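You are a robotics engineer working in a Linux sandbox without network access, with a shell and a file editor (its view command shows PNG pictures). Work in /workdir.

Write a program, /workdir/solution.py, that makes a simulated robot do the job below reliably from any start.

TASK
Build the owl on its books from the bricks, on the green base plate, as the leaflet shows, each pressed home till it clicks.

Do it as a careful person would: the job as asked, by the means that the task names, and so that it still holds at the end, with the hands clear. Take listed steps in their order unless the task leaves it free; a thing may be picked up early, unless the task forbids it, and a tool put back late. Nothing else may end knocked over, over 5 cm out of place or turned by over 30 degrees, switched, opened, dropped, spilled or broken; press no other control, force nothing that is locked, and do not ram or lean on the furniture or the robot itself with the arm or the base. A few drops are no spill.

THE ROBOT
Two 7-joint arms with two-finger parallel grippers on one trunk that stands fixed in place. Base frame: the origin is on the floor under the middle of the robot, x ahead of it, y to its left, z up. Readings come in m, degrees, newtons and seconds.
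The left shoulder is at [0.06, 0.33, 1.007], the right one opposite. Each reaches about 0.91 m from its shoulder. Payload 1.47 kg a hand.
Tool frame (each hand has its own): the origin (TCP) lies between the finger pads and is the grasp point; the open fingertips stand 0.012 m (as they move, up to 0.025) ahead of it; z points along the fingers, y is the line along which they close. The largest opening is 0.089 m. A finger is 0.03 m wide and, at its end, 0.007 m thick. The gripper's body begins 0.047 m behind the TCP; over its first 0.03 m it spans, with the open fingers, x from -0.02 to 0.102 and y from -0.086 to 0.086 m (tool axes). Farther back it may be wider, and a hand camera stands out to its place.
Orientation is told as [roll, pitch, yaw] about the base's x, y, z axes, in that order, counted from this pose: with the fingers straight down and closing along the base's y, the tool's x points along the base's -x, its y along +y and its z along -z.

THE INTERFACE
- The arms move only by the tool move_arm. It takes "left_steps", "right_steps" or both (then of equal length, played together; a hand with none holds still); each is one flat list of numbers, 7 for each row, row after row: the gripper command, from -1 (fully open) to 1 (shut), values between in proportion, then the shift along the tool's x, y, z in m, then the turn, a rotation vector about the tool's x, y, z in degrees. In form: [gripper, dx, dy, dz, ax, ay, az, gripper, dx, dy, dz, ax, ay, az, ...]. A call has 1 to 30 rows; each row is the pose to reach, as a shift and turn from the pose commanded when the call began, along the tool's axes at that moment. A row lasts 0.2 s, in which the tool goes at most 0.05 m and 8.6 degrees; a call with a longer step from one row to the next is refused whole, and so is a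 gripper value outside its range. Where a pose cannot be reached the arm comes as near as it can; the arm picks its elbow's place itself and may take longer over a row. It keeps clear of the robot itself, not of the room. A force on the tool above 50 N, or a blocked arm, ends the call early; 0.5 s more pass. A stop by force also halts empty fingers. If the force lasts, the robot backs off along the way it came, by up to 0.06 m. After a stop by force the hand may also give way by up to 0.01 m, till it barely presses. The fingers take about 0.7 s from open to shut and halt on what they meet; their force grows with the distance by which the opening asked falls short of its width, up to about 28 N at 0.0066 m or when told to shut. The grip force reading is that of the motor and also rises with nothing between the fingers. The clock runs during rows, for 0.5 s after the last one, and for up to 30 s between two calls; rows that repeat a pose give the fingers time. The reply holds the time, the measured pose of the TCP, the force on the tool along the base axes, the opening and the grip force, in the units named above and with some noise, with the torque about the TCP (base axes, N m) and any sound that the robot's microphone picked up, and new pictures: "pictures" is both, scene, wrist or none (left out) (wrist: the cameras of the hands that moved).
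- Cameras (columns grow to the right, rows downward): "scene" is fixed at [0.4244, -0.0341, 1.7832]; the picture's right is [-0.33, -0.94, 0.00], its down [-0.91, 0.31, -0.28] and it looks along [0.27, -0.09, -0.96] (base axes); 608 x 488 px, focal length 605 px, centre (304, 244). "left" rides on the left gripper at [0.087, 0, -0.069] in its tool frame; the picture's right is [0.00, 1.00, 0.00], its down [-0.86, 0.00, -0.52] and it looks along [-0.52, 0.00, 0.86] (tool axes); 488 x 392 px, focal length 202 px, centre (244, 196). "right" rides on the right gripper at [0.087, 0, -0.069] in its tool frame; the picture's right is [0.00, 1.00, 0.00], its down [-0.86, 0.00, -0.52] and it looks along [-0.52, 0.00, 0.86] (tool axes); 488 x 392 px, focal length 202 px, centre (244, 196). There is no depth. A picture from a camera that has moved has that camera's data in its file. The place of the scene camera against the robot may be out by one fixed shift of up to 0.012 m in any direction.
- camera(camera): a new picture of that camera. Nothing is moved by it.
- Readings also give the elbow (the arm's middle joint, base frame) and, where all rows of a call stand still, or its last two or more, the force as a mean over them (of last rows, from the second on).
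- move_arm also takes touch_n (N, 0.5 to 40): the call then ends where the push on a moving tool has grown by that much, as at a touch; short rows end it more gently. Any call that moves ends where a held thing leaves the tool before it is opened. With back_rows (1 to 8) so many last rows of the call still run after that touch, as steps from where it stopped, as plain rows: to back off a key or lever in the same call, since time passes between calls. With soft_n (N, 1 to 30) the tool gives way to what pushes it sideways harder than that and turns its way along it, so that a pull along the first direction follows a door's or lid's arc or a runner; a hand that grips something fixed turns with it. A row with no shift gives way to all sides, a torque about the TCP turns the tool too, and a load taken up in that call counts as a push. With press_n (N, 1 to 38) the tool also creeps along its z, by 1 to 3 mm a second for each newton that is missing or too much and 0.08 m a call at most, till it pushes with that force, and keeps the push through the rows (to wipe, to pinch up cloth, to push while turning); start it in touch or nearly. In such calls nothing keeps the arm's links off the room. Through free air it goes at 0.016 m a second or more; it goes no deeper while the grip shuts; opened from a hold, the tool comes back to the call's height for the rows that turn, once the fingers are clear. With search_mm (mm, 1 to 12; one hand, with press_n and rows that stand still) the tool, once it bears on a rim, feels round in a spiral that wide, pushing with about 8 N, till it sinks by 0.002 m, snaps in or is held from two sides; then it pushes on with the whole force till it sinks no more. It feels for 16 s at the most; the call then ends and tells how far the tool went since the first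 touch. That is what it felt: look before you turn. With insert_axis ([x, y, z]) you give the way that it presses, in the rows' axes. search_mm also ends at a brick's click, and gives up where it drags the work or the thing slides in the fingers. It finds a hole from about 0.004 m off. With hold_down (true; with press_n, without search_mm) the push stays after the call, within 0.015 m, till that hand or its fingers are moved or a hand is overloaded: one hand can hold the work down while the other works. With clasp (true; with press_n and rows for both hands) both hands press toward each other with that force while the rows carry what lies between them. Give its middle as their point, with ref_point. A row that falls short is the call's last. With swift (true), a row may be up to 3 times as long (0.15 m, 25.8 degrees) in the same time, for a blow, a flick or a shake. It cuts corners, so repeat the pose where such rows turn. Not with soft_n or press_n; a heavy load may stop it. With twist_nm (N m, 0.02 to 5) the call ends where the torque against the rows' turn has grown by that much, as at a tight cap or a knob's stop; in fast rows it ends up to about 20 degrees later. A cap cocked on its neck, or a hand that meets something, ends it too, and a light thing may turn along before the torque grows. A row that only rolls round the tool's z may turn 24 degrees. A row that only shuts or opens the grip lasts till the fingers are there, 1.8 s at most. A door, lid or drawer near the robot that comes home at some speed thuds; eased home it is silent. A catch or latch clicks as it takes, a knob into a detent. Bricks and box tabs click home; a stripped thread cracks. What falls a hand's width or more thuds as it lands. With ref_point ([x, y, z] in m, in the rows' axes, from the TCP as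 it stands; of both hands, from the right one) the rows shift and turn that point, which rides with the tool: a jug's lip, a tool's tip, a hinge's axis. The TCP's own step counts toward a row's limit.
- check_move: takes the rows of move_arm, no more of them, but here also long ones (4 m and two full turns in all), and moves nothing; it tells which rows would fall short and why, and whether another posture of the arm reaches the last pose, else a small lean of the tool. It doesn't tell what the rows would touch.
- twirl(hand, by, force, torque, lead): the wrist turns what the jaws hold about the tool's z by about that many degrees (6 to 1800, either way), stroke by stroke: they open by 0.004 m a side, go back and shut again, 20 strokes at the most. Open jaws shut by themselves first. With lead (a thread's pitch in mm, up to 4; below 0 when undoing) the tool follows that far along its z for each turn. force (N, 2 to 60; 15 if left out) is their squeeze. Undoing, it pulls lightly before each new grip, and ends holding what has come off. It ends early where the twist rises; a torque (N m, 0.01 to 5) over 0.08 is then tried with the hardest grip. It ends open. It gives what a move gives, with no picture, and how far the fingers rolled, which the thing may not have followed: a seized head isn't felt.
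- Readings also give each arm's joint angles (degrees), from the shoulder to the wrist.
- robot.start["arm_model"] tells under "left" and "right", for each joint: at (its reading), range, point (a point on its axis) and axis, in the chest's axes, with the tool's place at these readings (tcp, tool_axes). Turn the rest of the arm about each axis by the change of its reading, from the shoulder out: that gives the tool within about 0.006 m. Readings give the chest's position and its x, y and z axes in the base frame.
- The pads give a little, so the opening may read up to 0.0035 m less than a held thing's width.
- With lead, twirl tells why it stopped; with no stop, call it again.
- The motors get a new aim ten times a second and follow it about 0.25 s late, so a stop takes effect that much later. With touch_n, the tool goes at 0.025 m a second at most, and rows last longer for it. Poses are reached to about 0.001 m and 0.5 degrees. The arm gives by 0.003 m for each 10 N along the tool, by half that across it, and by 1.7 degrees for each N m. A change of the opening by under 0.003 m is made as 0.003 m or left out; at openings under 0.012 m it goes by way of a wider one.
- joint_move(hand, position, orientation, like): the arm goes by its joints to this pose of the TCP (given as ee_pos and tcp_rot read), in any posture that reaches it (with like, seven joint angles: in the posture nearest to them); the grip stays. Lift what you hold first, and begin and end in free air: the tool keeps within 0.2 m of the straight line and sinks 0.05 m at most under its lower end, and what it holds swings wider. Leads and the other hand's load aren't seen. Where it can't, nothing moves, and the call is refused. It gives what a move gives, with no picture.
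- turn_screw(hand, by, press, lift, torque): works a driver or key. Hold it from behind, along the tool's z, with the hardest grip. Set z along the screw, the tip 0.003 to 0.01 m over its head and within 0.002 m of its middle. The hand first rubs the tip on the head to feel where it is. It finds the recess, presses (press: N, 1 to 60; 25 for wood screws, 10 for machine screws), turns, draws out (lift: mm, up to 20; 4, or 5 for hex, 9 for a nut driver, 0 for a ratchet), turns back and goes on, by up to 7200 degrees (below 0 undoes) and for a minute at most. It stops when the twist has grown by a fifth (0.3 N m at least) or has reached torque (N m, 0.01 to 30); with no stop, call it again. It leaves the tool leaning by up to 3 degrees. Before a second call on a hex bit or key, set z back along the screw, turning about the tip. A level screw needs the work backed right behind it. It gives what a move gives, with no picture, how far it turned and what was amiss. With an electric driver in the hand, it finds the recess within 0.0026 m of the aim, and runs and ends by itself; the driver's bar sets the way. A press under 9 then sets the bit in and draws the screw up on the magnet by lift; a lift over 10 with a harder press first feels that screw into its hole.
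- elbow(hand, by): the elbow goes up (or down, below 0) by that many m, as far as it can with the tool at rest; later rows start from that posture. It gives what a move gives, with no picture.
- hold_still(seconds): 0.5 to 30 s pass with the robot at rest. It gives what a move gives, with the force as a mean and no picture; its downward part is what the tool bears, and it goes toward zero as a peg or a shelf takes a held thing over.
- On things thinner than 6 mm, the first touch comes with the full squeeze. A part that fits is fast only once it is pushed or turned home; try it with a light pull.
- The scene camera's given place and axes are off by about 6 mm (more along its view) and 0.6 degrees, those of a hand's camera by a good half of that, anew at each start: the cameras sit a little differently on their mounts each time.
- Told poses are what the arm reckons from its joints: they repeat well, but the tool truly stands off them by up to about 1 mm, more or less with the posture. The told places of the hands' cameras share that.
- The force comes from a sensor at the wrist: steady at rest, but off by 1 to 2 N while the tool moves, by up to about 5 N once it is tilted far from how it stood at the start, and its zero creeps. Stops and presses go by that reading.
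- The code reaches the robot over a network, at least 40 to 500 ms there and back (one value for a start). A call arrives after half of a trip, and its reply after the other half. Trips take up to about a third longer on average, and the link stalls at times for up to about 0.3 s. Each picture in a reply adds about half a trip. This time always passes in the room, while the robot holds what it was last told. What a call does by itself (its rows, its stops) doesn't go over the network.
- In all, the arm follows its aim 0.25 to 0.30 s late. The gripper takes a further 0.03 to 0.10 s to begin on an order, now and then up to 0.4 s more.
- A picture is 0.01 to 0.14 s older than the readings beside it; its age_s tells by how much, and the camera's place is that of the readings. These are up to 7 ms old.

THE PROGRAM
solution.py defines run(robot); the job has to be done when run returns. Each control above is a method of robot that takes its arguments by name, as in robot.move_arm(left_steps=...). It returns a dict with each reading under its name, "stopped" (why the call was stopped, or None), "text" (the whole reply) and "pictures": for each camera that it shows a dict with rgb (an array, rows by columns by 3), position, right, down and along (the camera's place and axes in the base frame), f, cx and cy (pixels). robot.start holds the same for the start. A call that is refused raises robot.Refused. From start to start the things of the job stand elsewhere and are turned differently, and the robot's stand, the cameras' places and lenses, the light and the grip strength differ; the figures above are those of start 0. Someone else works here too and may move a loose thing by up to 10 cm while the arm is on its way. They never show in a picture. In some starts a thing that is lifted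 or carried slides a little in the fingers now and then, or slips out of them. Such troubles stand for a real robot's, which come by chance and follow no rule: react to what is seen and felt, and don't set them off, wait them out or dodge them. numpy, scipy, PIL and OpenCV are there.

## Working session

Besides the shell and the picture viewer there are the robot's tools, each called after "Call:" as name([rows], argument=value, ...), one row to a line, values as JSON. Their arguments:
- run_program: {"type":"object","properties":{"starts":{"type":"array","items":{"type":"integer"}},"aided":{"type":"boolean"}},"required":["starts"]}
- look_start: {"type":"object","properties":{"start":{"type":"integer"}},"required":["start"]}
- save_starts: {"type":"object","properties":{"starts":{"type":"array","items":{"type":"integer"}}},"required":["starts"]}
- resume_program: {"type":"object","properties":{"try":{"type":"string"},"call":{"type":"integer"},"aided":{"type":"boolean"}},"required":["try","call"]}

Start 0 reads:
clock: 0.0
left_ee_pos: [0.3893, 0.0402, 1.0954]
left_tcp_rot: [0.0, 0.0, 0.0]
left_ft_force: [0.0, 0.0, 0.0]
left_torque: [0.0, 0.0, 0.0]
left_width: 0.0888
left_gripper_force: 0.1
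left_joint angles: [38.0, -7.5, 3.1, 104.1, 0.4, 83.4, -139.0]
left_elbow: [0.069, 0.3189, 1.304]
right_ee_pos: [0.4307, -0.3781, 1.0816]
right_tcp_rot: [0.0, 0.1, 0.1]
right_ft_force: [0.0, 0.0, 0.0]
right_torque: [0.0, 0.0, 0.0]
right_width: 0.0888
right_gripper_force: 0.1
right_joint angles: [-61.0, -29.1, 40.9, 117.6, 18.6, 85.5, 154.6]
right_elbow: [0.0382, -0.219, 1.2822]
chest position: [0.0001, -0.0, 1.0071]
chest axes: [[1.0, 0.0003, 0.0], [-0.0003, 1.0, 0.0], [0.0, 0.0, 1.0]]
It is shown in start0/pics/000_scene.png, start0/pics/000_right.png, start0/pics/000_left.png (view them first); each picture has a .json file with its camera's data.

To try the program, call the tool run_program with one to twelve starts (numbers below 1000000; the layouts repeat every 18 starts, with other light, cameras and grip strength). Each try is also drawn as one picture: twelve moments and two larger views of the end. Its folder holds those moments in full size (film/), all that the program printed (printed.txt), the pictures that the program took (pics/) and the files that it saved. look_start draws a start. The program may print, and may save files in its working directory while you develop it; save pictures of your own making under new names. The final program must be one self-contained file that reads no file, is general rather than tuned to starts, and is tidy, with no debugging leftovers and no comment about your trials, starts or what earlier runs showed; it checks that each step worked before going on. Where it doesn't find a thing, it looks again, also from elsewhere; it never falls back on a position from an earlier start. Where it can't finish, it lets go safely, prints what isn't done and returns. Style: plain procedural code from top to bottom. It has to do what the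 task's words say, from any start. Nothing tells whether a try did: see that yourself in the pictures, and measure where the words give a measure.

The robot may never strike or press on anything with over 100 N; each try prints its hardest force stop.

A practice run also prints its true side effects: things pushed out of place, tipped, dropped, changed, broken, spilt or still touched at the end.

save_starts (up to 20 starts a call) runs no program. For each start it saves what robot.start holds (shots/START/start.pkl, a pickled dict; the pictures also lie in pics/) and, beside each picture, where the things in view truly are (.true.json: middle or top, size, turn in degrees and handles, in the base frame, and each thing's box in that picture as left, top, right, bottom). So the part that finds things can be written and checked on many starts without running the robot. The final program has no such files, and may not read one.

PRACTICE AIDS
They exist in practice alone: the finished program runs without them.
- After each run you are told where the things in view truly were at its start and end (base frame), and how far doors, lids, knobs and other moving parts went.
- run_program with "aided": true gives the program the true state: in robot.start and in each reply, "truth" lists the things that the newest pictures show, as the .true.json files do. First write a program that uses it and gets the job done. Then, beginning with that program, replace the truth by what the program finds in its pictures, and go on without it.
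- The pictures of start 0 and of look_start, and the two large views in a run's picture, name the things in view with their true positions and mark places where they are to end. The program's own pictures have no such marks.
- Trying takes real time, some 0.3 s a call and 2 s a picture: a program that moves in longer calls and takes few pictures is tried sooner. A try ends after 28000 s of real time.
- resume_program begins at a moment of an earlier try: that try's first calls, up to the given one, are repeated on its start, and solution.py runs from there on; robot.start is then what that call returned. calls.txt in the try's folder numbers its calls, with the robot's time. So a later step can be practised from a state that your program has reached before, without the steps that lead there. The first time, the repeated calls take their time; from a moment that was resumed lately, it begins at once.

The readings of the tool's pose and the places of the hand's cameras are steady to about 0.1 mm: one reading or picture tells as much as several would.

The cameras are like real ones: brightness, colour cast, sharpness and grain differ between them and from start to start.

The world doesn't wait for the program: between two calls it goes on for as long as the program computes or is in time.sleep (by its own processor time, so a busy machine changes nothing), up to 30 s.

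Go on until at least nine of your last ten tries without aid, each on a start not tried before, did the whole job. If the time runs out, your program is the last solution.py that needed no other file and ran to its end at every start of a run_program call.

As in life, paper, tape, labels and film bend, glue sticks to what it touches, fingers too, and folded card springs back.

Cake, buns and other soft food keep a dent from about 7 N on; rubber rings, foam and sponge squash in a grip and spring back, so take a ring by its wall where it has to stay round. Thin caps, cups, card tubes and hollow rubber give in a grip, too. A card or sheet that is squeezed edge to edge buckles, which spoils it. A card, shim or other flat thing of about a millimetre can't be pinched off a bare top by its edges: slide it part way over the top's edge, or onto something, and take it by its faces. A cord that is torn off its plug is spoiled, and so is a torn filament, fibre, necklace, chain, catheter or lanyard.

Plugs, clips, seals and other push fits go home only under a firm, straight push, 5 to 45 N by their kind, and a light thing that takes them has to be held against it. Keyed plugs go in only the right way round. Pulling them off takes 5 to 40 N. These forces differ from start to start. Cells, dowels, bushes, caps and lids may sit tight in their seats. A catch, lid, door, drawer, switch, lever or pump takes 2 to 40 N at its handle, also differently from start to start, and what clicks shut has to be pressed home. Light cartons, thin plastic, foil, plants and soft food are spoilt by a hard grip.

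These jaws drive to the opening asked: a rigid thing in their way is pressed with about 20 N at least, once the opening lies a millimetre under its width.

```bash
cd /workdir; ls -laR . | head -50; cat start0/pics/*.json; nproc; free -g; python3 -c "import cv2, scipy, numpy; print(cv2.__version__, scipy.__version__, numpy.__version__)"
```

```text
.:
total 16
drwxr-xr-x  4 agent agent 4096 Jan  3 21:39 .
drwxr-xr-x 22 root  root  4096 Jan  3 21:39 ..
drwxr-xr-x  2 agent agent 4096 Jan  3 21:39 pics
drwxr-xr-x  3 agent agent 4096 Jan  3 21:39 start0

./pics:
total 8
drwxr-xr-x 2 agent agent 4096 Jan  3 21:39 .
drwxr-xr-x 4 agent agent 4096 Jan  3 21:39 ..

./start0:
total 12
drwxr-xr-x 3 agent agent 4096 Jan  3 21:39 .
drwxr-xr-x 4 agent agent 4096 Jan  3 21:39 ..
drwxr-xr-x 2 agent agent 4096 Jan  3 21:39 pics

./start0/pics:
total 1100
drwxr-xr-x 2 agent agent   4096 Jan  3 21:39 .
drwxr-xr-x 3 agent agent   4096 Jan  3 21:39 ..
-rw-r--r-- 1 agent agent    192 Jan  1  1970 000_left.json
-rw-r--r-- 1 agent agent 295816 Jan  1  1970 000_left.png
-rw-r--r-- 1 agent agent    194 Jan  1  1970 000_right.json
-rw-r--r-- 1 agent agent 300472 Jan  1  1970 000_right.png
-rw-r--r-- 1 agent agent    200 Jan  1  1970 000_scene.json
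-rw-r--r-- 1 agent agent 501538 Jan  1  1970 000_scene.png
{"position": [0.3041, 0.0412, 1.1642], "right": [-0.0004, 1.0, 0.0], "down": [0.8555, 0.0003, 0.5177], "along": [0.5177, 0.0002, -0.8555], "f": 202.3, "cx": 244.0, "cy": 196.0, "age_s": 0.038}{"position": [0.3445, -0.3776, 1.151], "right": [-0.0013, 1.0, -0.0008], "down": [0.8561, 0.0016, 0.5168], "along": [0.5168, -0.0, -0.8561], "f": 202.3, "cx": 244.0, "cy": 196.0, "age_s": 0.047}{"position": [0.4244, -0.0341, 1.7832], "right": [-0.3281, -0.9446, 0.0], "down": [-0.9063, 0.3148, -0.2821], "along": [0.2665, -0.0926, -0.9594], "f": 605.4, "cx": 304.0, "cy": 244.0, "age_s": 0.071}2
               total        used        free      shared  buff/cache   available
Mem:               3           0           3           0           0           3
Swap:              0           0           0
4.12.0 1.16.1 2.3.5
```

View /workdir/start0/pics/000_scene.png

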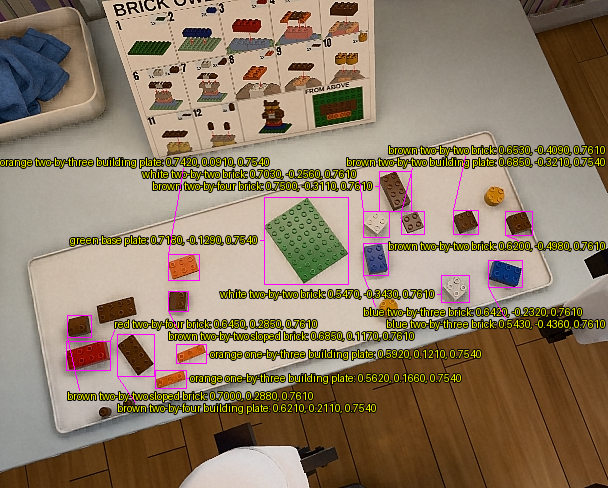

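View /workdir/start0/pics/000_right.png

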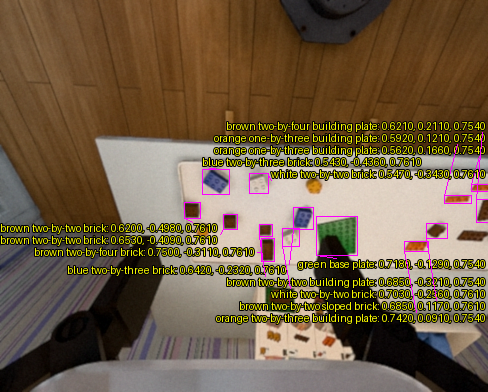

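View /workdir/start0/pics/000_left.png

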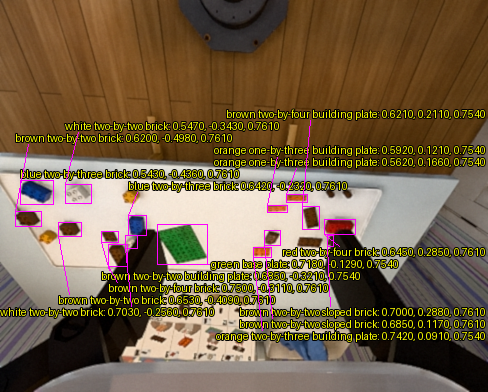

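Call:
save_starts(starts=[0,1,2,3,4,5,6,7,8,9,10,11,12,13,14,15,16,17])

```text
shots/0: start.pkl, pics/000_scene.true.json, pics/000_right.true.json, pics/000_left.true.json
shots/1: start.pkl, pics/000_scene.true.json, pics/000_right.true.json, pics/000_left.true.json
shots/2: start.pkl, pics/000_scene.true.json, pics/000_right.true.json, pics/000_left.true.json
shots/3: start.pkl, pics/000_scene.true.json, pics/000_right.true.json, pics/000_left.true.json
shots/4: start.pkl, pics/000_scene.true.json, pics/000_right.true.json, pics/000_left.true.json
shots/5: start.pkl, pics/000_scene.true.json, pics/000_right.true.json, pics/000_left.true.json
shots/6: start.pkl, pics/000_scene.true.json, pics/000_right.true.json, pics/000_left.true.json
shots/7: start.pkl, pics/000_scene.true.json, pics/000_right.true.json, pics/000_left.true.json
shots/8: start.pkl, pics/000_scene.true.json, pics/000_right.true.json, pics/000_left.true.json
shots/9: start.pkl, pics/000_scene.true.json, pics/000_right.true.json, pics/000_left.true.json
shots/10: start.pkl, pics/000_scene.true.json, pics/000_right.true.json, pics/000_left.true.json
shots/11: start.pkl, pics/000_scene.true.json, pics/000_right.true.json, pics/000_left.true.json
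shots/12: start.pkl, pics/000_scene.true.json, pics/000_right.true.json, pics/000_left.true.json
shots/13: start.pkl, pics/000_scene.true.json, pics/000_right.true.json, pics/000_left.true.json
shots/14: start.pkl, pics/000_scene.true.json, pics/000_right.true.json, pics/000_left.true.json
shots/15: start.pkl, pics/000_scene.true.json, pics/000_right.true.json, pics/000_left.true.json
shots/16: start.pkl, pics/000_scene.true.json, pics/000_right.true.json, pics/000_left.true.json
shots/17: start.pkl, pics/000_scene.true.json, pics/000_right.true.json, pics/000_left.true.json
```

Call:
look_start(start=1)

```text
clock: 0.0
left_ee_pos: [0.4366, 0.1523, 1.0357]
left_tcp_rot: [0.0, 0.0, -0.1]
left_ft_force: [0.0, 0.0, 0.0]
left_torque: [0.0, 0.0, 0.0]
left_width: 0.0888
left_gripper_force: 0.1
left_joint angles: [49.4, -13.1, -21.7, 118.4, -5.0, 73.9, -150.5]
left_elbow: [0.0632, 0.3571, 1.303]
right_ee_pos: [0.4304, -0.1703, 1.0442]
right_tcp_rot: [0.0, 0.0, -0.1]
right_ft_force: [0.0, 0.0, 0.0]
right_torque: [0.0, 0.0, 0.0]
right_width: 0.0888
right_gripper_force: 0.0
right_joint angles: [65.9, -18.9, -36.6, 119.2, -11.5, 76.4, -146.4]
right_elbow: [0.0659, -0.393, 1.2983]
chest position: [-0.0, 0.0002, 1.0069]
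chest axes: [[1.0, -0.0005, 0.0], [0.0005, 1.0, 0.0], [0.0, 0.0, 1.0]]
pictures: runs/002_start1/pics/000_scene.png, runs/002_start1/pics/000_right.png, runs/002_start1/pics/000_left.png
```

```bash
cd /workdir; ls shots/0 shots/0/pics; cat shots/0/pics/000_scene.true.json; python3 -c "
import pickle
d=pickle.load(open('shots/0/start.pkl','rb'))
for k,v in d.items():
    if k=='pictures':
        for c,p in v.items(): print(c,{a:(b if a!='rgb' else b.shape) for a,b in p.items()})
    else: print(k,v)
"
```

```text
shots/0:
pics
start.pkl

shots/0/pics:
000_left.json
000_left.png
000_left.true.json
000_right.json
000_right.png
000_right.true.json
000_scene.json
000_scene.png
000_scene.true.json
{"time_s": 0.0, "things": [{"name": "green base plate", "centre": [0.718, -0.129, 0.754], "size": [0.128, 0.096, 0.011], "yaw": -165.0, "tilt": 0, "foot_top_z": [0.749, 0.76], "box": [264, 197, 348, 284]}, {"name": "blue two-by-three brick", "centre": [0.642, -0.232, 0.761], "size": [0.048, 0.032, 0.023], "yaw": -9.0, "tilt": 0, "foot_top_z": [0.749, 0.773], "box": [363, 243, 388, 275]}, {"name": "blue two-by-three brick", "centre": [0.543, -0.436, 0.761], "size": [0.048, 0.032, 0.023], "yaw": 52.0, "tilt": 0, "foot_top_z": [0.749, 0.773], "box": [488, 260, 522, 287]}, {"name": "red two-by-four brick", "centre": [0.645, 0.285, 0.761], "size": [0.064, 0.032, 0.023], "yaw": -93.0, "tilt": 0, "foot_top_z": [0.749, 0.773], "box": [66, 341, 110, 370]}, {"name": "orange one-by-three building plate", "centre": [0.562, 0.166, 0.754], "size": [0.048, 0.016, 0.011], "yaw": -91.0, "tilt": 0, "foot_top_z": [0.749, 0.76], "box": [155, 370, 186, 388]}, {"name": "brown two-by-two building plate", "centre": [0.685, -0.321, 0.754], "size": [0.032, 0.032, 0.011], "yaw": 91.0, "tilt": 0, "foot_top_z":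 [0.749, 0.76], "box": [401, 211, 424, 234]}, {"name": "orange one-by-three building plate", "centre": [0.592, 0.121, 0.754], "size": [0.048, 0.016, 0.011], "yaw": 93.0, "tilt": 0, "foot_top_z": [0.749, 0.76], "box": [176, 344, 206, 363]}, {"name": "brown two-by-four brick", "centre": [0.75, -0.311, 0.761], "size": [0.064, 0.032, 0.023], "yaw": 3.0, "tilt": 0, "foot_top_z": [0.749, 0.773], "box": [379, 171, 411, 211]}, {"name": "brown two-by-two brick", "centre": [0.62, -0.498, 0.761], "size": [0.032, 0.032, 0.023], "yaw": 88.0, "tilt": 0, "foot_top_z": [0.749, 0.773], "box": [505, 211, 532, 235]}, {"name": "white two-by-two brick", "centre": [0.547, -0.343, 0.761], "size": [0.032, 0.032, 0.023], "yaw": -70.0, "tilt": 0, "foot_top_z": [0.749, 0.773], "box": [441, 275, 469, 302]}, {"name": "brown two-by-two brick", "centre": [0.653, -0.409, 0.761], "size": [0.032, 0.032, 0.023], "yaw": 91.0, "tilt": 0, "foot_top_z": [0.749, 0.773], "box": [453, 210, 478, 234]}, {"name": "brown two-by-two sloped brick", "centre": [0.7, 0.288, 0.761], "size": [0.032, 0.032, 0.023], "yaw": -5.0, "tilt": 0, "foot_top_z": [0.749, 0.773], "box": [67, 315, 91, 337]}, {"name": "white two-by-two brick", "centre": [0.703, -0.256, 0.761], "size": [0.032, 0.032, 0.023], "yaw": 120.0, "tilt": 0, "foot_top_z": [0.749, 0.773], "box": [363, 211, 389, 237]}, {"name": "brown two-by-two sloped brick", "centre": [0.685, 0.117, 0.761], "size": [0.032, 0.032, 0.023], "yaw": 70.0, "tilt": 0, "foot_top_z": [0.749, 0.773], "box": [168, 291, 188, 311]}, {"name": "orange two-by-three building plate", "centre": [0.742, 0.091, 0.754], "size": [0.048, 0.032, 0.011], "yaw": 90.0, "tilt": 0, "foot_top_z": [0.749, 0.76], "box": [168, 254, 199, 280]}, {"name": "brown two-by-four building plate", "centre": [0.621, 0.211, 0.754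], "size": [0.064, 0.032, 0.011], "yaw": -161.0, "tilt": 0, "foot_top_z": [0.749, 0.76], "box": [117, 334, 154, 376]}]}stopped None
text clock: 0.0
left_ee_pos: [0.3893, 0.0402, 1.0954]
left_tcp_rot: [0.0, 0.0, 0.0]
left_ft_force: [0.0, 0.0, 0.0]
left_torque: [0.0, 0.0, 0.0]
left_width: 0.0888
left_gripper_force: 0.1
left_joint angles: [38.0, -7.5, 3.1, 104.1, 0.4, 83.4, -139.0]
left_elbow: [0.069, 0.3189, 1.304]
right_ee_pos: [0.4307, -0.3781, 1.0816]
right_tcp_rot: [0.0, 0.1, 0.1]
right_ft_force: [0.0, 0.0, 0.0]
right_torque: [0.0, 0.0, 0.0]
right_width: 0.0888
right_gripper_force: 0.1
right_joint angles: [-61.0, -29.1, 40.9, 117.6, 18.6, 85.5, 154.6]
right_elbow: [0.0382, -0.219, 1.2822]
chest position: [0.0001, -0.0, 1.0071]
chest axes: [[1.0, 0.0003, 0.0], [-0.0003, 1.0, 0.0], [0.0, 0.0, 1.0]]
clock 0.0
left_ee_pos [0.3893, 0.0402, 1.0954]
left_tcp_rot [0.0, 0.0, 0.0]
left_ft_force [0.0, 0.0, 0.0]
left_torque [0.0, 0.0, 0.0]
left_width 0.0888
left_gripper_force 0.1
left_joint angles [38.0, -7.5, 3.1, 104.1, 0.4, 83.4, -139.0]
left_elbow [0.069, 0.3189, 1.304]
right_ee_pos [0.4307, -0.3781, 1.0816]
right_tcp_rot [0.0, 0.1, 0.1]
right_ft_force [0.0, 0.0, 0.0]
right_torque [0.0, 0.0, 0.0]
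right_width 0.0888
right_gripper_force 0.1
right_joint angles [-61.0, -29.1, 40.9, 117.6, 18.6, 85.5, 154.6]
right_elbow [0.0382, -0.219, 1.2822]
chest position [0.0001, -0.0, 1.0071]
chest axes [[1.0, 0.0003, 0.0], [-0.0003, 1.0, 0.0], [0.0, 0.0, 1.0]]
scene {'position': array([ 0.4244, -0.0341,  1.7832]), 'right': array([-0.3281, -0.9446,  0.    ]), 'down': array([-0.9063,  0.3148, -0.2821]), 'along': array([ 0.2665, -0.0926, -0.9594]), 'f': 605.4, 'cx': 304.0, 'cy': 244.0, 'age_s': 0.071, 'rgb': (488, 608, 3)}
right {'position': array([ 0.3445, -0.3776,  1.151 ]), 'right': array([-1.3e-03,  1.0e+00, -8.0e-04]), 'down': array([0.8561, 0.0016, 0.5168]), 'along': array([ 0.5168, -0.    , -0.8561]), 'f': 202.3, 'cx': 244.0, 'cy': 196.0, 'age_s': 0.047, 'rgb': (392, 488, 3)}
left {'position': array([0.3041, 0.0412, 1.1642]), 'right': array([-4.e-04,  1.e+00,  0.e+00]), 'down': array([8.555e-01, 3.000e-04, 5.177e-01]), 'along': array([ 5.177e-01,  2.000e-04, -8.555e-01]), 'f': 202.3, 'cx': 244.0, 'cy': 196.0, 'age_s': 0.038, 'rgb': (392, 488, 3)}
arm_model {'left': {'at': [37.96, -7.53, 3.1, 104.11, 0.4, 83.42, -139.01], 'range': [[-175.0, 175.0], [-116.0, 118.0], [-175.0, 175.0], [-3.0, 181.0], [-175.0, 175.0], [-95.0, 178.0], [-175.0, 175.0]], 'point': [[0.06, 0.33, 0.0], [0.06, 0.33, 0.0], [0.0297, 0.3536, 0.2905], [0.0689, 0.3194, 0.2973], [0.3321, 0.09, 0.335], [0.3321, 0.09, 0.335], [0.3895, 0.0402, 0.238]], 'axis': [[0.0, 0.0, -1.0], [0.6151, 0.7884, 0.0], [0.1033, -0.0806, -0.9914], [0.6565, 0.7543, 0.0071], [-0.7498, 0.6516, 0.1147], [0.6559, 0.7548, 0.0002], [0.0, -0.0003, 1.0]], 'slides': [False, False, False, False, False, False, False], 'tcp': [0.3895, 0.0402, 0.0882], 'tool_axes': [[-1.0, -0.0001, 0.0], [-0.0001, 1.0, 0.0003], [0.0, 0.0003, -1.0]]}, 'right': {'at':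 [-61.03, -29.11, 40.95, 117.57, 18.59, 85.53, 154.58], 'range': [[-175.0, 175.0], [-116.0, 118.0], [-175.0, 175.0], [-3.0, 181.0], [-175.0, 175.0], [-95.0, 178.0], [-175.0, 175.0]], 'point': [[0.06, -0.33, 0.0], [0.06, -0.33, 0.0], [-0.009, -0.2053, 0.256], [0.0379, -0.219, 0.2753], [0.3622, -0.3454, 0.3216], [0.3622, -0.3454, 0.3216], [0.4307, -0.3781, 0.2245]], 'axis': [[0.0, 0.0, 1.0], [0.8749, 0.4843, 0.0], [-0.2356, 0.4256, 0.8737], [0.3835, 0.8668, -0.3188], [0.9006, -0.4274, -0.0787], [0.4287, 0.9035, -0.001], [-0.0011, -0.0006, -1.0]], 'slides': [False, False, False, False, False, False, False], 'tcp': [0.4306, -0.3782, 0.0747], 'tool_axes': [[-1.0, -0.0007, 0.0011], [-0.0007, 1.0, -0.0006], [-0.0011, -0.0006, -1.0]]}}
```

View /workdir/runs/002_start1/pics/000_scene.png

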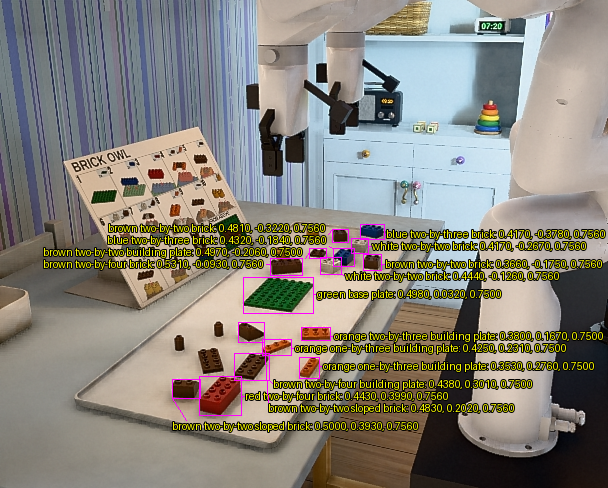

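```bash
cd /workdir; mkdir -p tmp; cat > tmp/mont.py <<'E'
import pickle, numpy as np, cv2, json
from PIL import Image
for g in range(3):
    ims=[]
    for s in range(g*6,g*6+6):
        d=pickle.load(open(f'shots/{s}/start.pkl','rb'))
        im=d['pictures']['scene']['rgb'].copy()
        cv2.putText(im,str(s),(5,25),0,1,(255,255,0),2)
        ims.append(im)
        p=d['pictures']['scene']
        print(s,p['position'],p['along'],p['f'],im.shape,d['pictures']['left']['f'],d['pictures']['left']['rgb'].shape,d['left_ee_pos'],d['right_ee_pos'],d['chest position'])
    Image.fromarray(np.vstack([np.hstack(ims[:3]),np.hstack(ims[3:])])).save(f'tmp/m{g}.png')
for s in range(18):
    allt={}
    for c in ['scene','left','right']:
        for t in json.load(open(f'shots/{s}/pics/000_{c}.true.json'))['things']:
            allt[(t['name'],tuple(t['centre']))]=t
    print(s,len(allt))
    if s<4:
        for k,t in sorted(allt.items()): print('   ',t['name'],t['centre'],t['size'],t['yaw'],t['tilt'],t['foot_top_z'])
    else:
        for k,t in sorted(allt.items()):
            if 'base' in k[0]: print('   ',t['name'],t['centre'],t['size'],t['yaw'],t['tilt'],t['foot_top_z'])
E
python3 tmp/mont.py
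```

```text
0 [ 0.4244 -0.0341  1.7832] [ 0.2665 -0.0926 -0.9594] 605.4 (488, 608, 3) 202.3 (392, 488, 3) [0.3893, 0.0402, 1.0954] [0.4307, -0.3781, 1.0816] [0.0001, -0.0, 1.0071]
1 [0.0572 1.1335 1.2611] [ 0.31   -0.8868 -0.3428] 670.4 (488, 608, 3) 202.3 (392, 488, 3) [0.4366, 0.1523, 1.0357] [0.4304, -0.1703, 1.0442] [-0.0, 0.0002, 1.0069]
2 [0.3338 0.1187 2.2309] [ 0.1752 -0.1995 -0.9641] 670.4 (488, 608, 3) 202.3 (392, 488, 3) [0.4979, 0.0808, 1.0789] [0.2917, -0.6569, 0.988] [-0.0, -0.0, 1.0071]
3 [ 0.0089 -0.2478  2.2074] [ 0.3475  0.1626 -0.9235] 670.4 (488, 608, 3) 202.3 (392, 488, 3) [0.4414, 0.1389, 1.0163] [0.3403, -0.6161, 1.0852] [-0.0001, 0.0001, 1.0071]
4 [ 0.5207 -0.2966  1.7613] [ 0.0705  0.2478 -0.9662] 469.8 (488, 608, 3) 202.3 (392, 488, 3) [0.4102, 0.2141, 1.0973] [0.4853, -0.2393, 0.9967] [-0.0001, -0.0001, 1.007]
5 [0.1937 0.2434 2.1109] [ 0.2787 -0.1784 -0.9437] 670.4 (488, 608, 3) 202.3 (392, 488, 3) [0.4236, 0.1862, 1.0709] [0.4371, -0.1527, 0.9959] [-0.0001, 0.0, 1.0069]
6 [ 0.4391 -0.1763  1.8247] [ 0.174   0.1848 -0.9672] 452.9 (488, 608, 3) 202.3 (392, 488, 3) [0.4417, 0.1374, 1.0482] [0.4413, -0.2582, 1.093] [0.0, 0.0001, 1.0071]
7 [0.4677 0.1424 1.7915] [ 0.1446 -0.2627 -0.954 ] 484.0 (488, 608, 3) 202.3 (392, 488, 3) [0.39, 0.0349, 1.0886] [0.4416, -0.3, 1.0322] [0.0001, 0.0002, 1.007]
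8 [ 0.2504 -0.0089  2.2952] [ 0.2868 -0.0049 -0.958 ] 670.4 (488, 608, 3) 202.3 (392, 488, 3) [0.4597, 0.6562, 1.0398] [0.4003, -0.2332, 1.0441] [-0.0001, 0.0, 1.007]
9 [ 0.4372 -0.2801  1.7358] [ 0.23    0.3135 -0.9213] 475.9 (488, 608, 3) 202.3 (392, 488, 3) [0.4693, 0.2547, 1.0076] [0.4266, -0.1801, 1.0329] [0.0002, 0.0001, 1.0071]
10 [ 0.4727 -0.5506  1.6064] [ 0.2186  0.5536 -0.8036] 474.2 (488, 608, 3) 202.3 (392, 488, 3) [0.4292, 0.1734, 1.0203] [0.4356, -0.1559, 1.0217] [-0.0001, -0.0, 1.007]
11 [ 0.436  -0.1046  1.9686] [ 0.089   0.1037 -0.9906] 508.3 (488, 608, 3) 202.3 (392, 488, 3) [0.471, 0.2522, 0.9966] [0.3769, -0.5748, 1.0867] [-0.0001, -0.0001, 1.0071]
12 [0.4268 0.3087 1.7749] [ 0.0984 -0.3293 -0.9391] 506.9 (488, 608, 3) 202.3 (392, 488, 3) [0.3815, 0.0895, 1.086] [0.481, -0.3126, 0.9913] [0.0001, 0.0001, 1.007]
13 [ 0.4148 -0.3581  1.7353] [ 0.0935  0.2803 -0.9554] 509.6 (488, 608, 3) 202.3 (392, 488, 3) [0.3759, 0.109, 1.0777] [0.4074, -0.2189, 1.0344] [0.0003, -0.0002, 1.0071]
14 [0.3611 0.1127 1.8033] [ 0.0758 -0.1195 -0.9899] 535.7 (488, 608, 3) 202.3 (392, 488, 3) [0.4407, 0.1414, 0.986] [0.4124, -0.2099, 1.049] [0.0002, -0.0, 1.0069]
15 [ 0.422  -0.3616  1.775 ] [ 0.0584  0.2518 -0.966 ] 443.6 (488, 608, 3) 202.3 (392, 488, 3) [0.4294, 0.1723, 1.0582] [0.4261, -0.18, 1.06] [0.0, -0.0002, 1.007]
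16 [0.3991 0.1401 1.7424] [ 0.3266 -0.2029 -0.9231] 550.6 (488, 608, 3) 202.3 (392, 488, 3) [0.445, 0.1249, 1.0199] [0.4262, -0.1806, 1.0745] [-0.0, -0.0, 1.0069]
17 [0.3862 0.1951 1.7964] [ 0.0779 -0.1541 -0.985 ] 552.9 (488, 608, 3) 202.3 (392, 488, 3) [0.4212, 0.1911, 1.0846] [0.538, -0.1845, 0.9807] [0.0, -0.0001, 1.007]
0 16
    blue two-by-three brick [0.543, -0.436, 0.761] [0.048, 0.032, 0.023] 52.0 0 [0.749, 0.773]
    blue two-by-three brick [0.642, -0.232, 0.761] [0.048, 0.032, 0.023] -9.0 0 [0.749, 0.773]
    brown two-by-four brick [0.75, -0.311, 0.761] [0.064, 0.032, 0.023] 3.0 0 [0.749, 0.773]
    brown two-by-four building plate [0.621, 0.211, 0.754] [0.064, 0.032, 0.011] -161.0 0 [0.749, 0.76]
    brown two-by-two brick [0.62, -0.498, 0.761] [0.032, 0.032, 0.023] 88.0 0 [0.749, 0.773]
    brown two-by-two brick [0.653, -0.409, 0.761] [0.032, 0.032, 0.023] 91.0 0 [0.749, 0.773]
    brown two-by-two building plate [0.685, -0.321, 0.754] [0.032, 0.032, 0.011] 91.0 0 [0.749, 0.76]
    brown two-by-two sloped brick [0.685, 0.117, 0.761] [0.032, 0.032, 0.023] 70.0 0 [0.749, 0.773]
    brown two-by-two sloped brick [0.7, 0.288, 0.761] [0.032, 0.032, 0.023] -5.0 0 [0.749, 0.773]
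    green base plate [0.718, -0.129, 0.754] [0.128, 0.096, 0.011] -165.0 0 [0.749, 0.76]
    orange one-by-three building plate [0.562, 0.166, 0.754] [0.048, 0.016, 0.011] -91.0 0 [0.749, 0.76]
    orange one-by-three building plate [0.592, 0.121, 0.754] [0.048, 0.016, 0.011] 93.0 0 [0.749, 0.76]
    orange two-by-three building plate [0.742, 0.091, 0.754] [0.048, 0.032, 0.011] 90.0 0 [0.749, 0.76]
    red two-by-four brick [0.645, 0.285, 0.761] [0.064, 0.032, 0.023] -93.0 0 [0.749, 0.773]
    white two-by-two brick [0.547, -0.343, 0.761] [0.032, 0.032, 0.023] -70.0 0 [0.749, 0.773]
    white two-by-two brick [0.703, -0.256, 0.761] [0.032, 0.032, 0.023] 120.0 0 [0.749, 0.773]
1 16
    blue two-by-three brick [0.417, -0.378, 0.756] [0.048, 0.032, 0.023] -17.0 0 [0.745, 0.768]
    blue two-by-three brick [0.432, -0.184, 0.756] [0.048, 0.032, 0.023] 87.0 0 [0.745, 0.768]
    brown two-by-four brick [0.531, -0.093, 0.756] [0.064, 0.032, 0.023] 31.0 0 [0.745, 0.768]
    brown two-by-four building plate [0.438, 0.301, 0.75] [0.064, 0.032, 0.011] -88.0 0 [0.745, 0.755]
    brown two-by-two brick [0.366, -0.175, 0.756] [0.032, 0.032, 0.023] 92.0 0 [0.745, 0.768]
    brown two-by-two brick [0.481, -0.322, 0.756] [0.032, 0.032, 0.023] -63.0 0 [0.745, 0.768]
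    brown two-by-two building plate [0.497, -0.206, 0.75] [0.032, 0.032, 0.011] 93.0 0 [0.745, 0.755]
    brown two-by-two sloped brick [0.483, 0.202, 0.756] [0.032, 0.032, 0.023] -121.0 0 [0.745, 0.768]
    brown two-by-two sloped brick [0.5, 0.393, 0.756] [0.032, 0.032, 0.023] -77.0 0 [0.745, 0.768]
    green base plate [0.498, 0.032, 0.75] [0.128, 0.096, 0.011] -89.0 0 [0.745, 0.755]
    orange one-by-three building plate [0.353, 0.276, 0.75] [0.048, 0.016, 0.011] 89.0 0 [0.745, 0.755]
    orange one-by-three building plate [0.425, 0.231, 0.75] [0.048, 0.016, 0.011] -121.0 0 [0.745, 0.755]
    orange two-by-three building plate [0.38, 0.167, 0.75] [0.048, 0.032, 0.011] 21.0 0 [0.745, 0.755]
    red two-by-four brick [0.443, 0.399, 0.756] [0.064, 0.032, 0.023] -91.0 0 [0.745, 0.768]
    white two-by-two brick [0.417, -0.267, 0.756] [0.032, 0.032, 0.023] -90.0 0 [0.745, 0.768]
    white two-by-two brick [0.444, -0.126, 0.756] [0.032, 0.032, 0.023] 166.0 0 [0.745, 0.768]
2 16
    blue two-by-three brick [0.669, -0.38, 0.753] [0.048, 0.032, 0.023] 86.0 0 [0.741, 0.765]
    blue two-by-three brick [0.67, -0.564, 0.753] [0.048, 0.032, 0.023] 115.0 0 [0.741, 0.765]
    brown two-by-four brick [0.766, -0.349, 0.753] [0.064, 0.032, 0.023] 7.0 0 [0.741, 0.765]
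    brown two-by-four building plate [0.623, 0.157, 0.747] [0.064, 0.032, 0.011] -92.0 0 [0.741, 0.752]
    brown two-by-two brick [0.614, -0.358, 0.753] [0.032, 0.032, 0.023] 76.0 0 [0.741, 0.765]
    brown two-by-two brick [0.72, -0.466, 0.753] [0.032, 0.032, 0.023] 148.0 0 [0.741, 0.765]
    brown two-by-two building plate [0.733, -0.403, 0.747] [0.032, 0.032, 0.011] 91.0 0 [0.741, 0.752]
    brown two-by-two sloped brick [0.621, 0.254, 0.753] [0.032, 0.032, 0.023] -115.0 0 [0.741, 0.765]
    brown two-by-two sloped brick [0.794, -0.003, 0.753] [0.032, 0.032, 0.023] 175.0 0 [0.741, 0.765]
    green base plate [0.736, -0.137, 0.747] [0.128, 0.096, 0.011] -64.0 0 [0.741, 0.752]
    orange one-by-three building plate [0.74, 0.056, 0.747] [0.048, 0.016, 0.011] 67.0 0 [0.741, 0.752]
    orange one-by-three building plate [0.763, 0.163, 0.747] [0.048, 0.016, 0.011] -47.0 0 [0.741, 0.752]
    orange two-by-three building plate [0.816, 0.075, 0.747] [0.048, 0.032, 0.011] 83.0 0 [0.741, 0.752]
    red two-by-four brick [0.697, 0.203, 0.753] [0.064, 0.032, 0.023] -93.0 0 [0.741, 0.765]
    white two-by-two brick [0.713, -0.285, 0.753] [0.032, 0.032, 0.023] 157.0 0 [0.741, 0.765]
    white two-by-two brick [0.804, -0.437, 0.753] [0.032, 0.032, 0.023] 139.0 0 [0.741, 0.765]
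3 16
    blue two-by-three brick [0.615, -0.161, 0.756] [0.048, 0.032, 0.023] 72.0 0 [0.744, 0.768]
    blue two-by-three brick [0.745, -0.297, 0.756] [0.048, 0.032, 0.023] 42.0 0 [0.744, 0.768]
    brown two-by-four brick [0.682, -0.131, 0.756] [0.064, 0.032, 0.023] -170.0 0 [0.744, 0.768]
    brown two-by-four building plate [0.499, 0.157, 0.75] [0.064, 0.032, 0.011] 89.0 0 [0.744, 0.755]
    brown two-by-two brick [0.559, -0.261, 0.756] [0.032, 0.032, 0.023] -2.0 0 [0.744, 0.768]
    brown two-by-two brick [0.622, -0.398, 0.756] [0.032, 0.032, 0.023] 21.0 0 [0.744, 0.768]
    brown two-by-two building plate [0.668, -0.235, 0.75] [0.032, 0.032, 0.011] 107.0 0 [0.744, 0.755]
    brown two-by-two sloped brick [0.467, 0.268, 0.756] [0.032, 0.032, 0.023] 65.0 0 [0.744, 0.768]
    brown two-by-two sloped brick [0.514, 0.446, 0.751] [0.032, 0.032, 0.023] -164.0 0 [0.739, 0.763]
    green base plate [0.571, 0.02, 0.75] [0.128, 0.096, 0.011] -13.0 0 [0.744, 0.755]
    orange one-by-three building plate [0.375, 0.375, 0.75] [0.048, 0.016, 0.011] -165.0 0 [0.744, 0.755]
    orange one-by-three building plate [0.424, 0.178, 0.75] [0.048, 0.016, 0.011] 37.0 0 [0.744, 0.755]
    orange two-by-three building plate [0.609, 0.167, 0.75] [0.048, 0.032, 0.011] 155.0 0 [0.744, 0.755]
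    red two-by-four brick [0.577, 0.317, 0.756] [0.064, 0.032, 0.023] 28.0 0 [0.744, 0.768]
    white two-by-two brick [0.668, -0.349, 0.756] [0.032, 0.032, 0.023] 44.0 0 [0.744, 0.768]
    white two-by-two brick [0.723, -0.228, 0.756] [0.032, 0.032, 0.023] -108.0 0 [0.744, 0.768]
4 16
    green base plate [0.681, 0.03, 0.756] [0.128, 0.096, 0.011] -116.0 0 [0.751, 0.762]
5 16
    green base plate [0.548, 0.079, 0.76] [0.128, 0.096, 0.011] 35.0 0 [0.755, 0.765]
6 16
    green base plate [0.655, -0.076, 0.758] [0.128, 0.096, 0.011] -13.0 0 [0.753, 0.763]
7 16
    green base plate [0.692, -0.117, 0.75] [0.128, 0.096, 0.011] 61.0 0 [0.744, 0.755]
8 16
    green base plate [0.738, -0.083, 0.756] [0.128, 0.096, 0.011] 93.0 0 [0.75, 0.761]
9 16
    green base plate [0.604, 0.032, 0.747] [0.128, 0.096, 0.011] 159.0 0 [0.742, 0.753]
10 16
    green base plate [0.631, 0.105, 0.76] [0.128, 0.096, 0.011] -21.0 0 [0.755, 0.765]
11 16
    green base plate [0.647, 0.056, 0.75] [0.128, 0.096, 0.011] 158.0 0 [0.745, 0.756]
12 16
    green base plate [0.532, -0.024, 0.748] [0.128, 0.096, 0.011] 158.0 0 [0.743, 0.753]
13 16
    green base plate [0.564, -0.001, 0.756] [0.128, 0.096, 0.011] -97.0 0 [0.751, 0.761]
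14 16
    green base plate [0.527, 0.017, 0.743] [0.128, 0.096, 0.011] 32.0 0 [0.738, 0.748]
15 16
    green base plate [0.512, 0.062, 0.758] [0.128, 0.096, 0.011] -48.0 0 [0.753, 0.764]
16 16
    green base plate [0.767, 0.013, 0.75] [0.128, 0.096, 0.011] 157.0 0 [0.745, 0.755]
17 16
    green base plate [0.491, 0.095, 0.743] [0.128, 0.096, 0.011] -72.0 0 [0.738, 0.749]
```

View /workdir/tmp/m0.png

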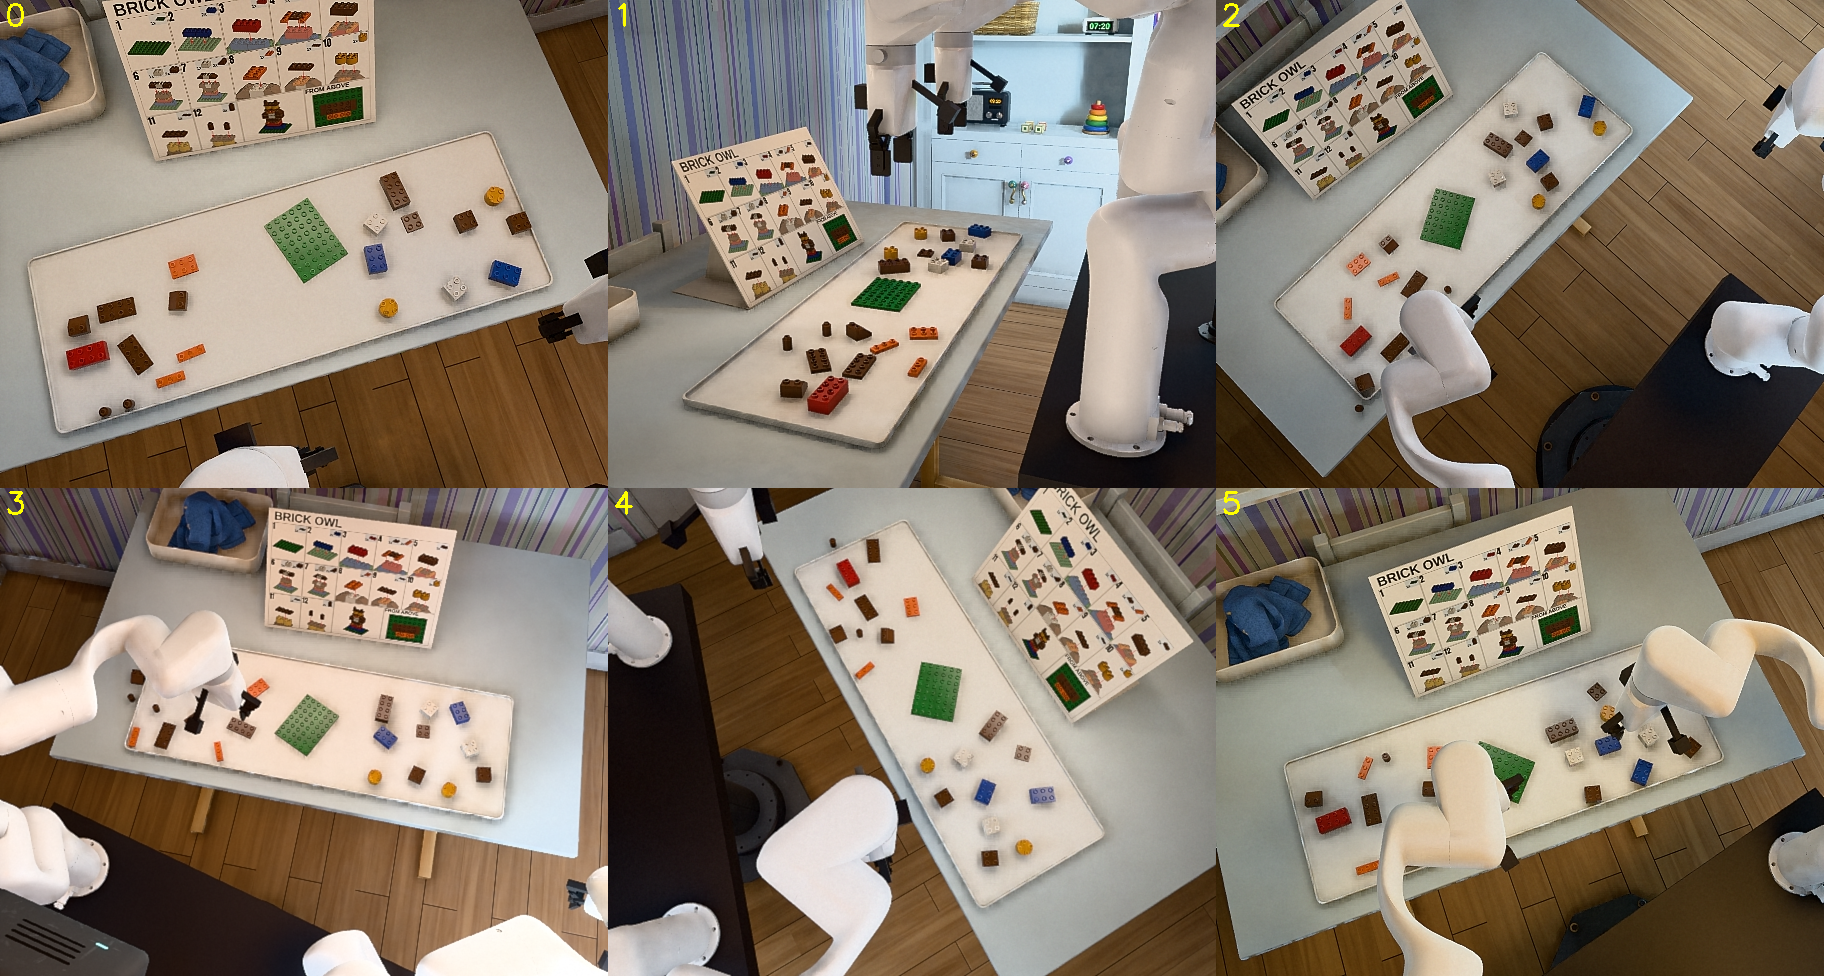

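View /workdir/tmp/m1.png

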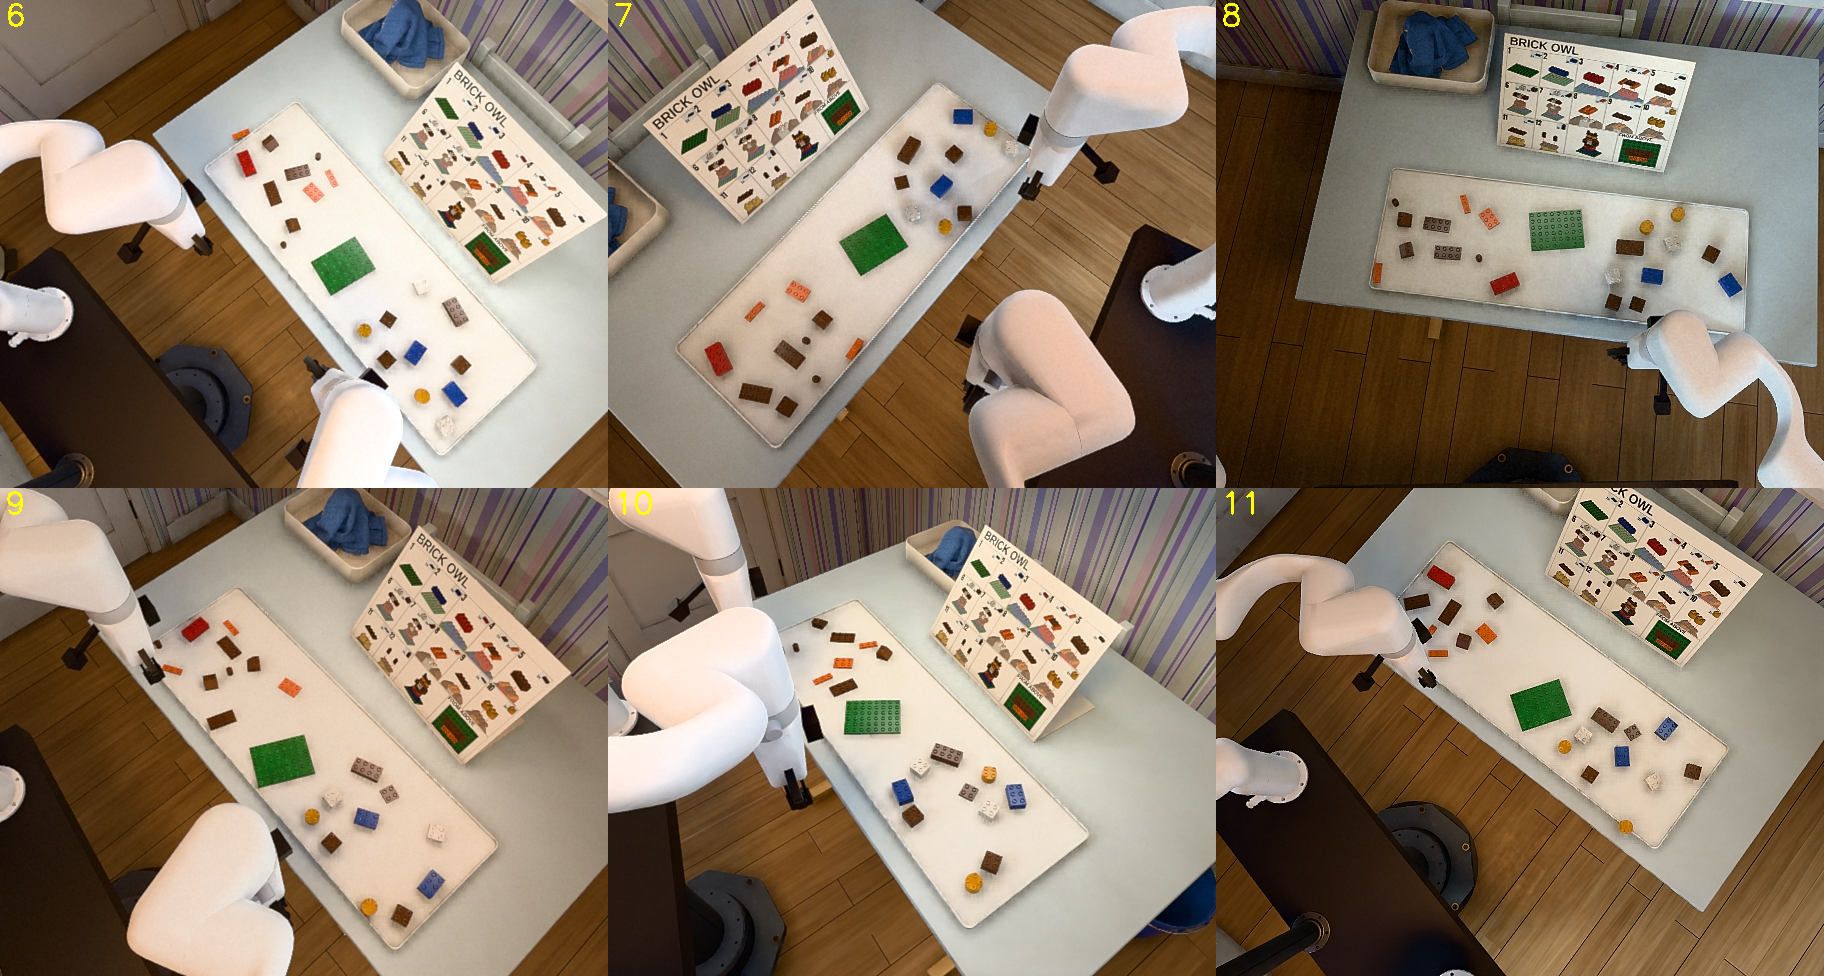

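View /workdir/tmp/m2.png

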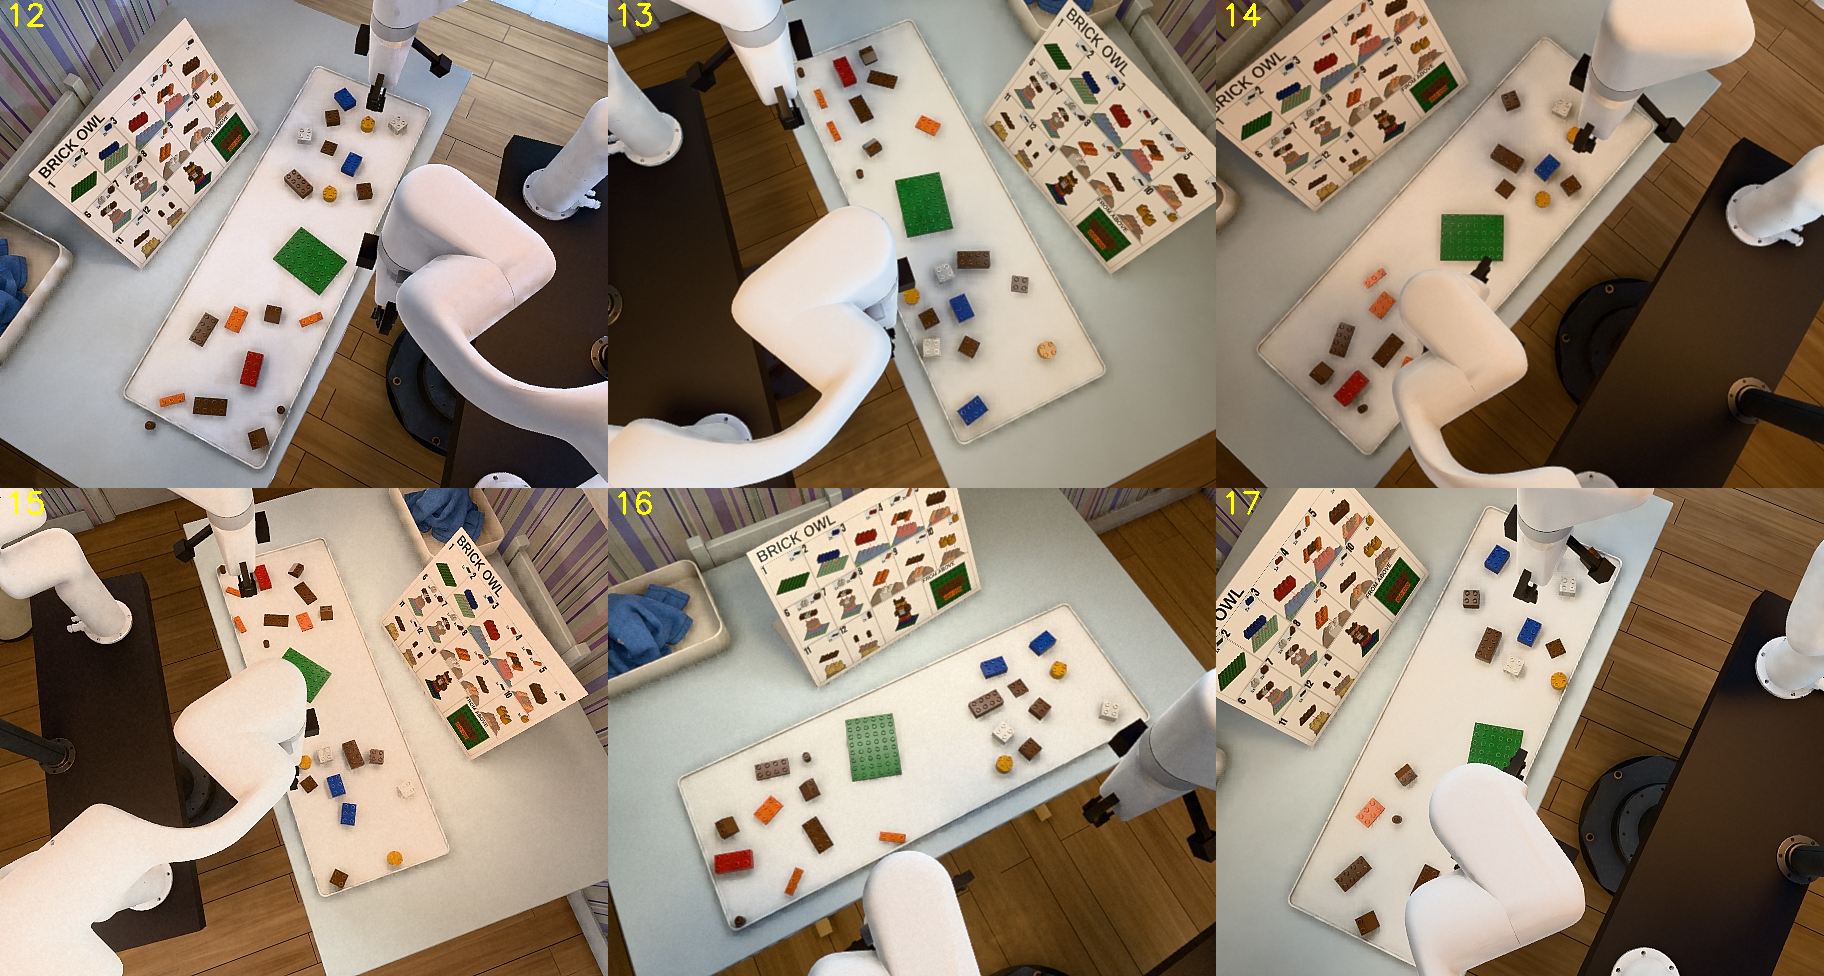

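```bash
cd /workdir; cat > tmp/a.py <<'E'
import pickle, numpy as np, cv2, json
from PIL import Image
def back(p,u,v,z):
    d=p['along']+p['right']*(u-p['cx'])/p['f']+p['down']*(v-p['cy'])/p['f']
    return p['position']+d*(z-p['position'][2])/d[2]
d=pickle.load(open('shots/1/start.pkl','rb'))
p=d['pictures']['scene']
print(back(p,140,310,.74),back(p,255,240,.74))
for z in (.9,.95,1.0): print(back(p,64,160,z),back(p,198,127,z))
Image.fromarray(p['rgb'][110:330,50:270]).resize((1100,1100),Image.LANCZOS).save('tmp/l1.png')
d=pickle.load(open('shots/0/start.pkl','rb'))
p=d['pictures']['scene']
print(back(p,157,160,.744),back(p,376,122,.744))
Image.fromarray(p['rgb'][0:170,90:390]).resize((1500,850),Image.LANCZOS).save('tmp/l0.png')
E
python3 tmp/a.py
```

```text
[0.69144718 0.20663548 0.74      ] [ 0.6439445  -0.20266579  0.74      ]
[ 1.11937971 -0.16462235  0.9       ] [ 1.02428485 -0.66556609  0.9       ]
[0.97230415 0.0151232  0.95      ] [ 0.89037668 -0.41645697  0.95      ]
[0.82522858 0.19486874 1.        ] [ 0.7564685  -0.16734785  1.        ]
[0.95731226 0.07101476 0.744     ] [ 0.89660919 -0.34311267  0.744     ]
```

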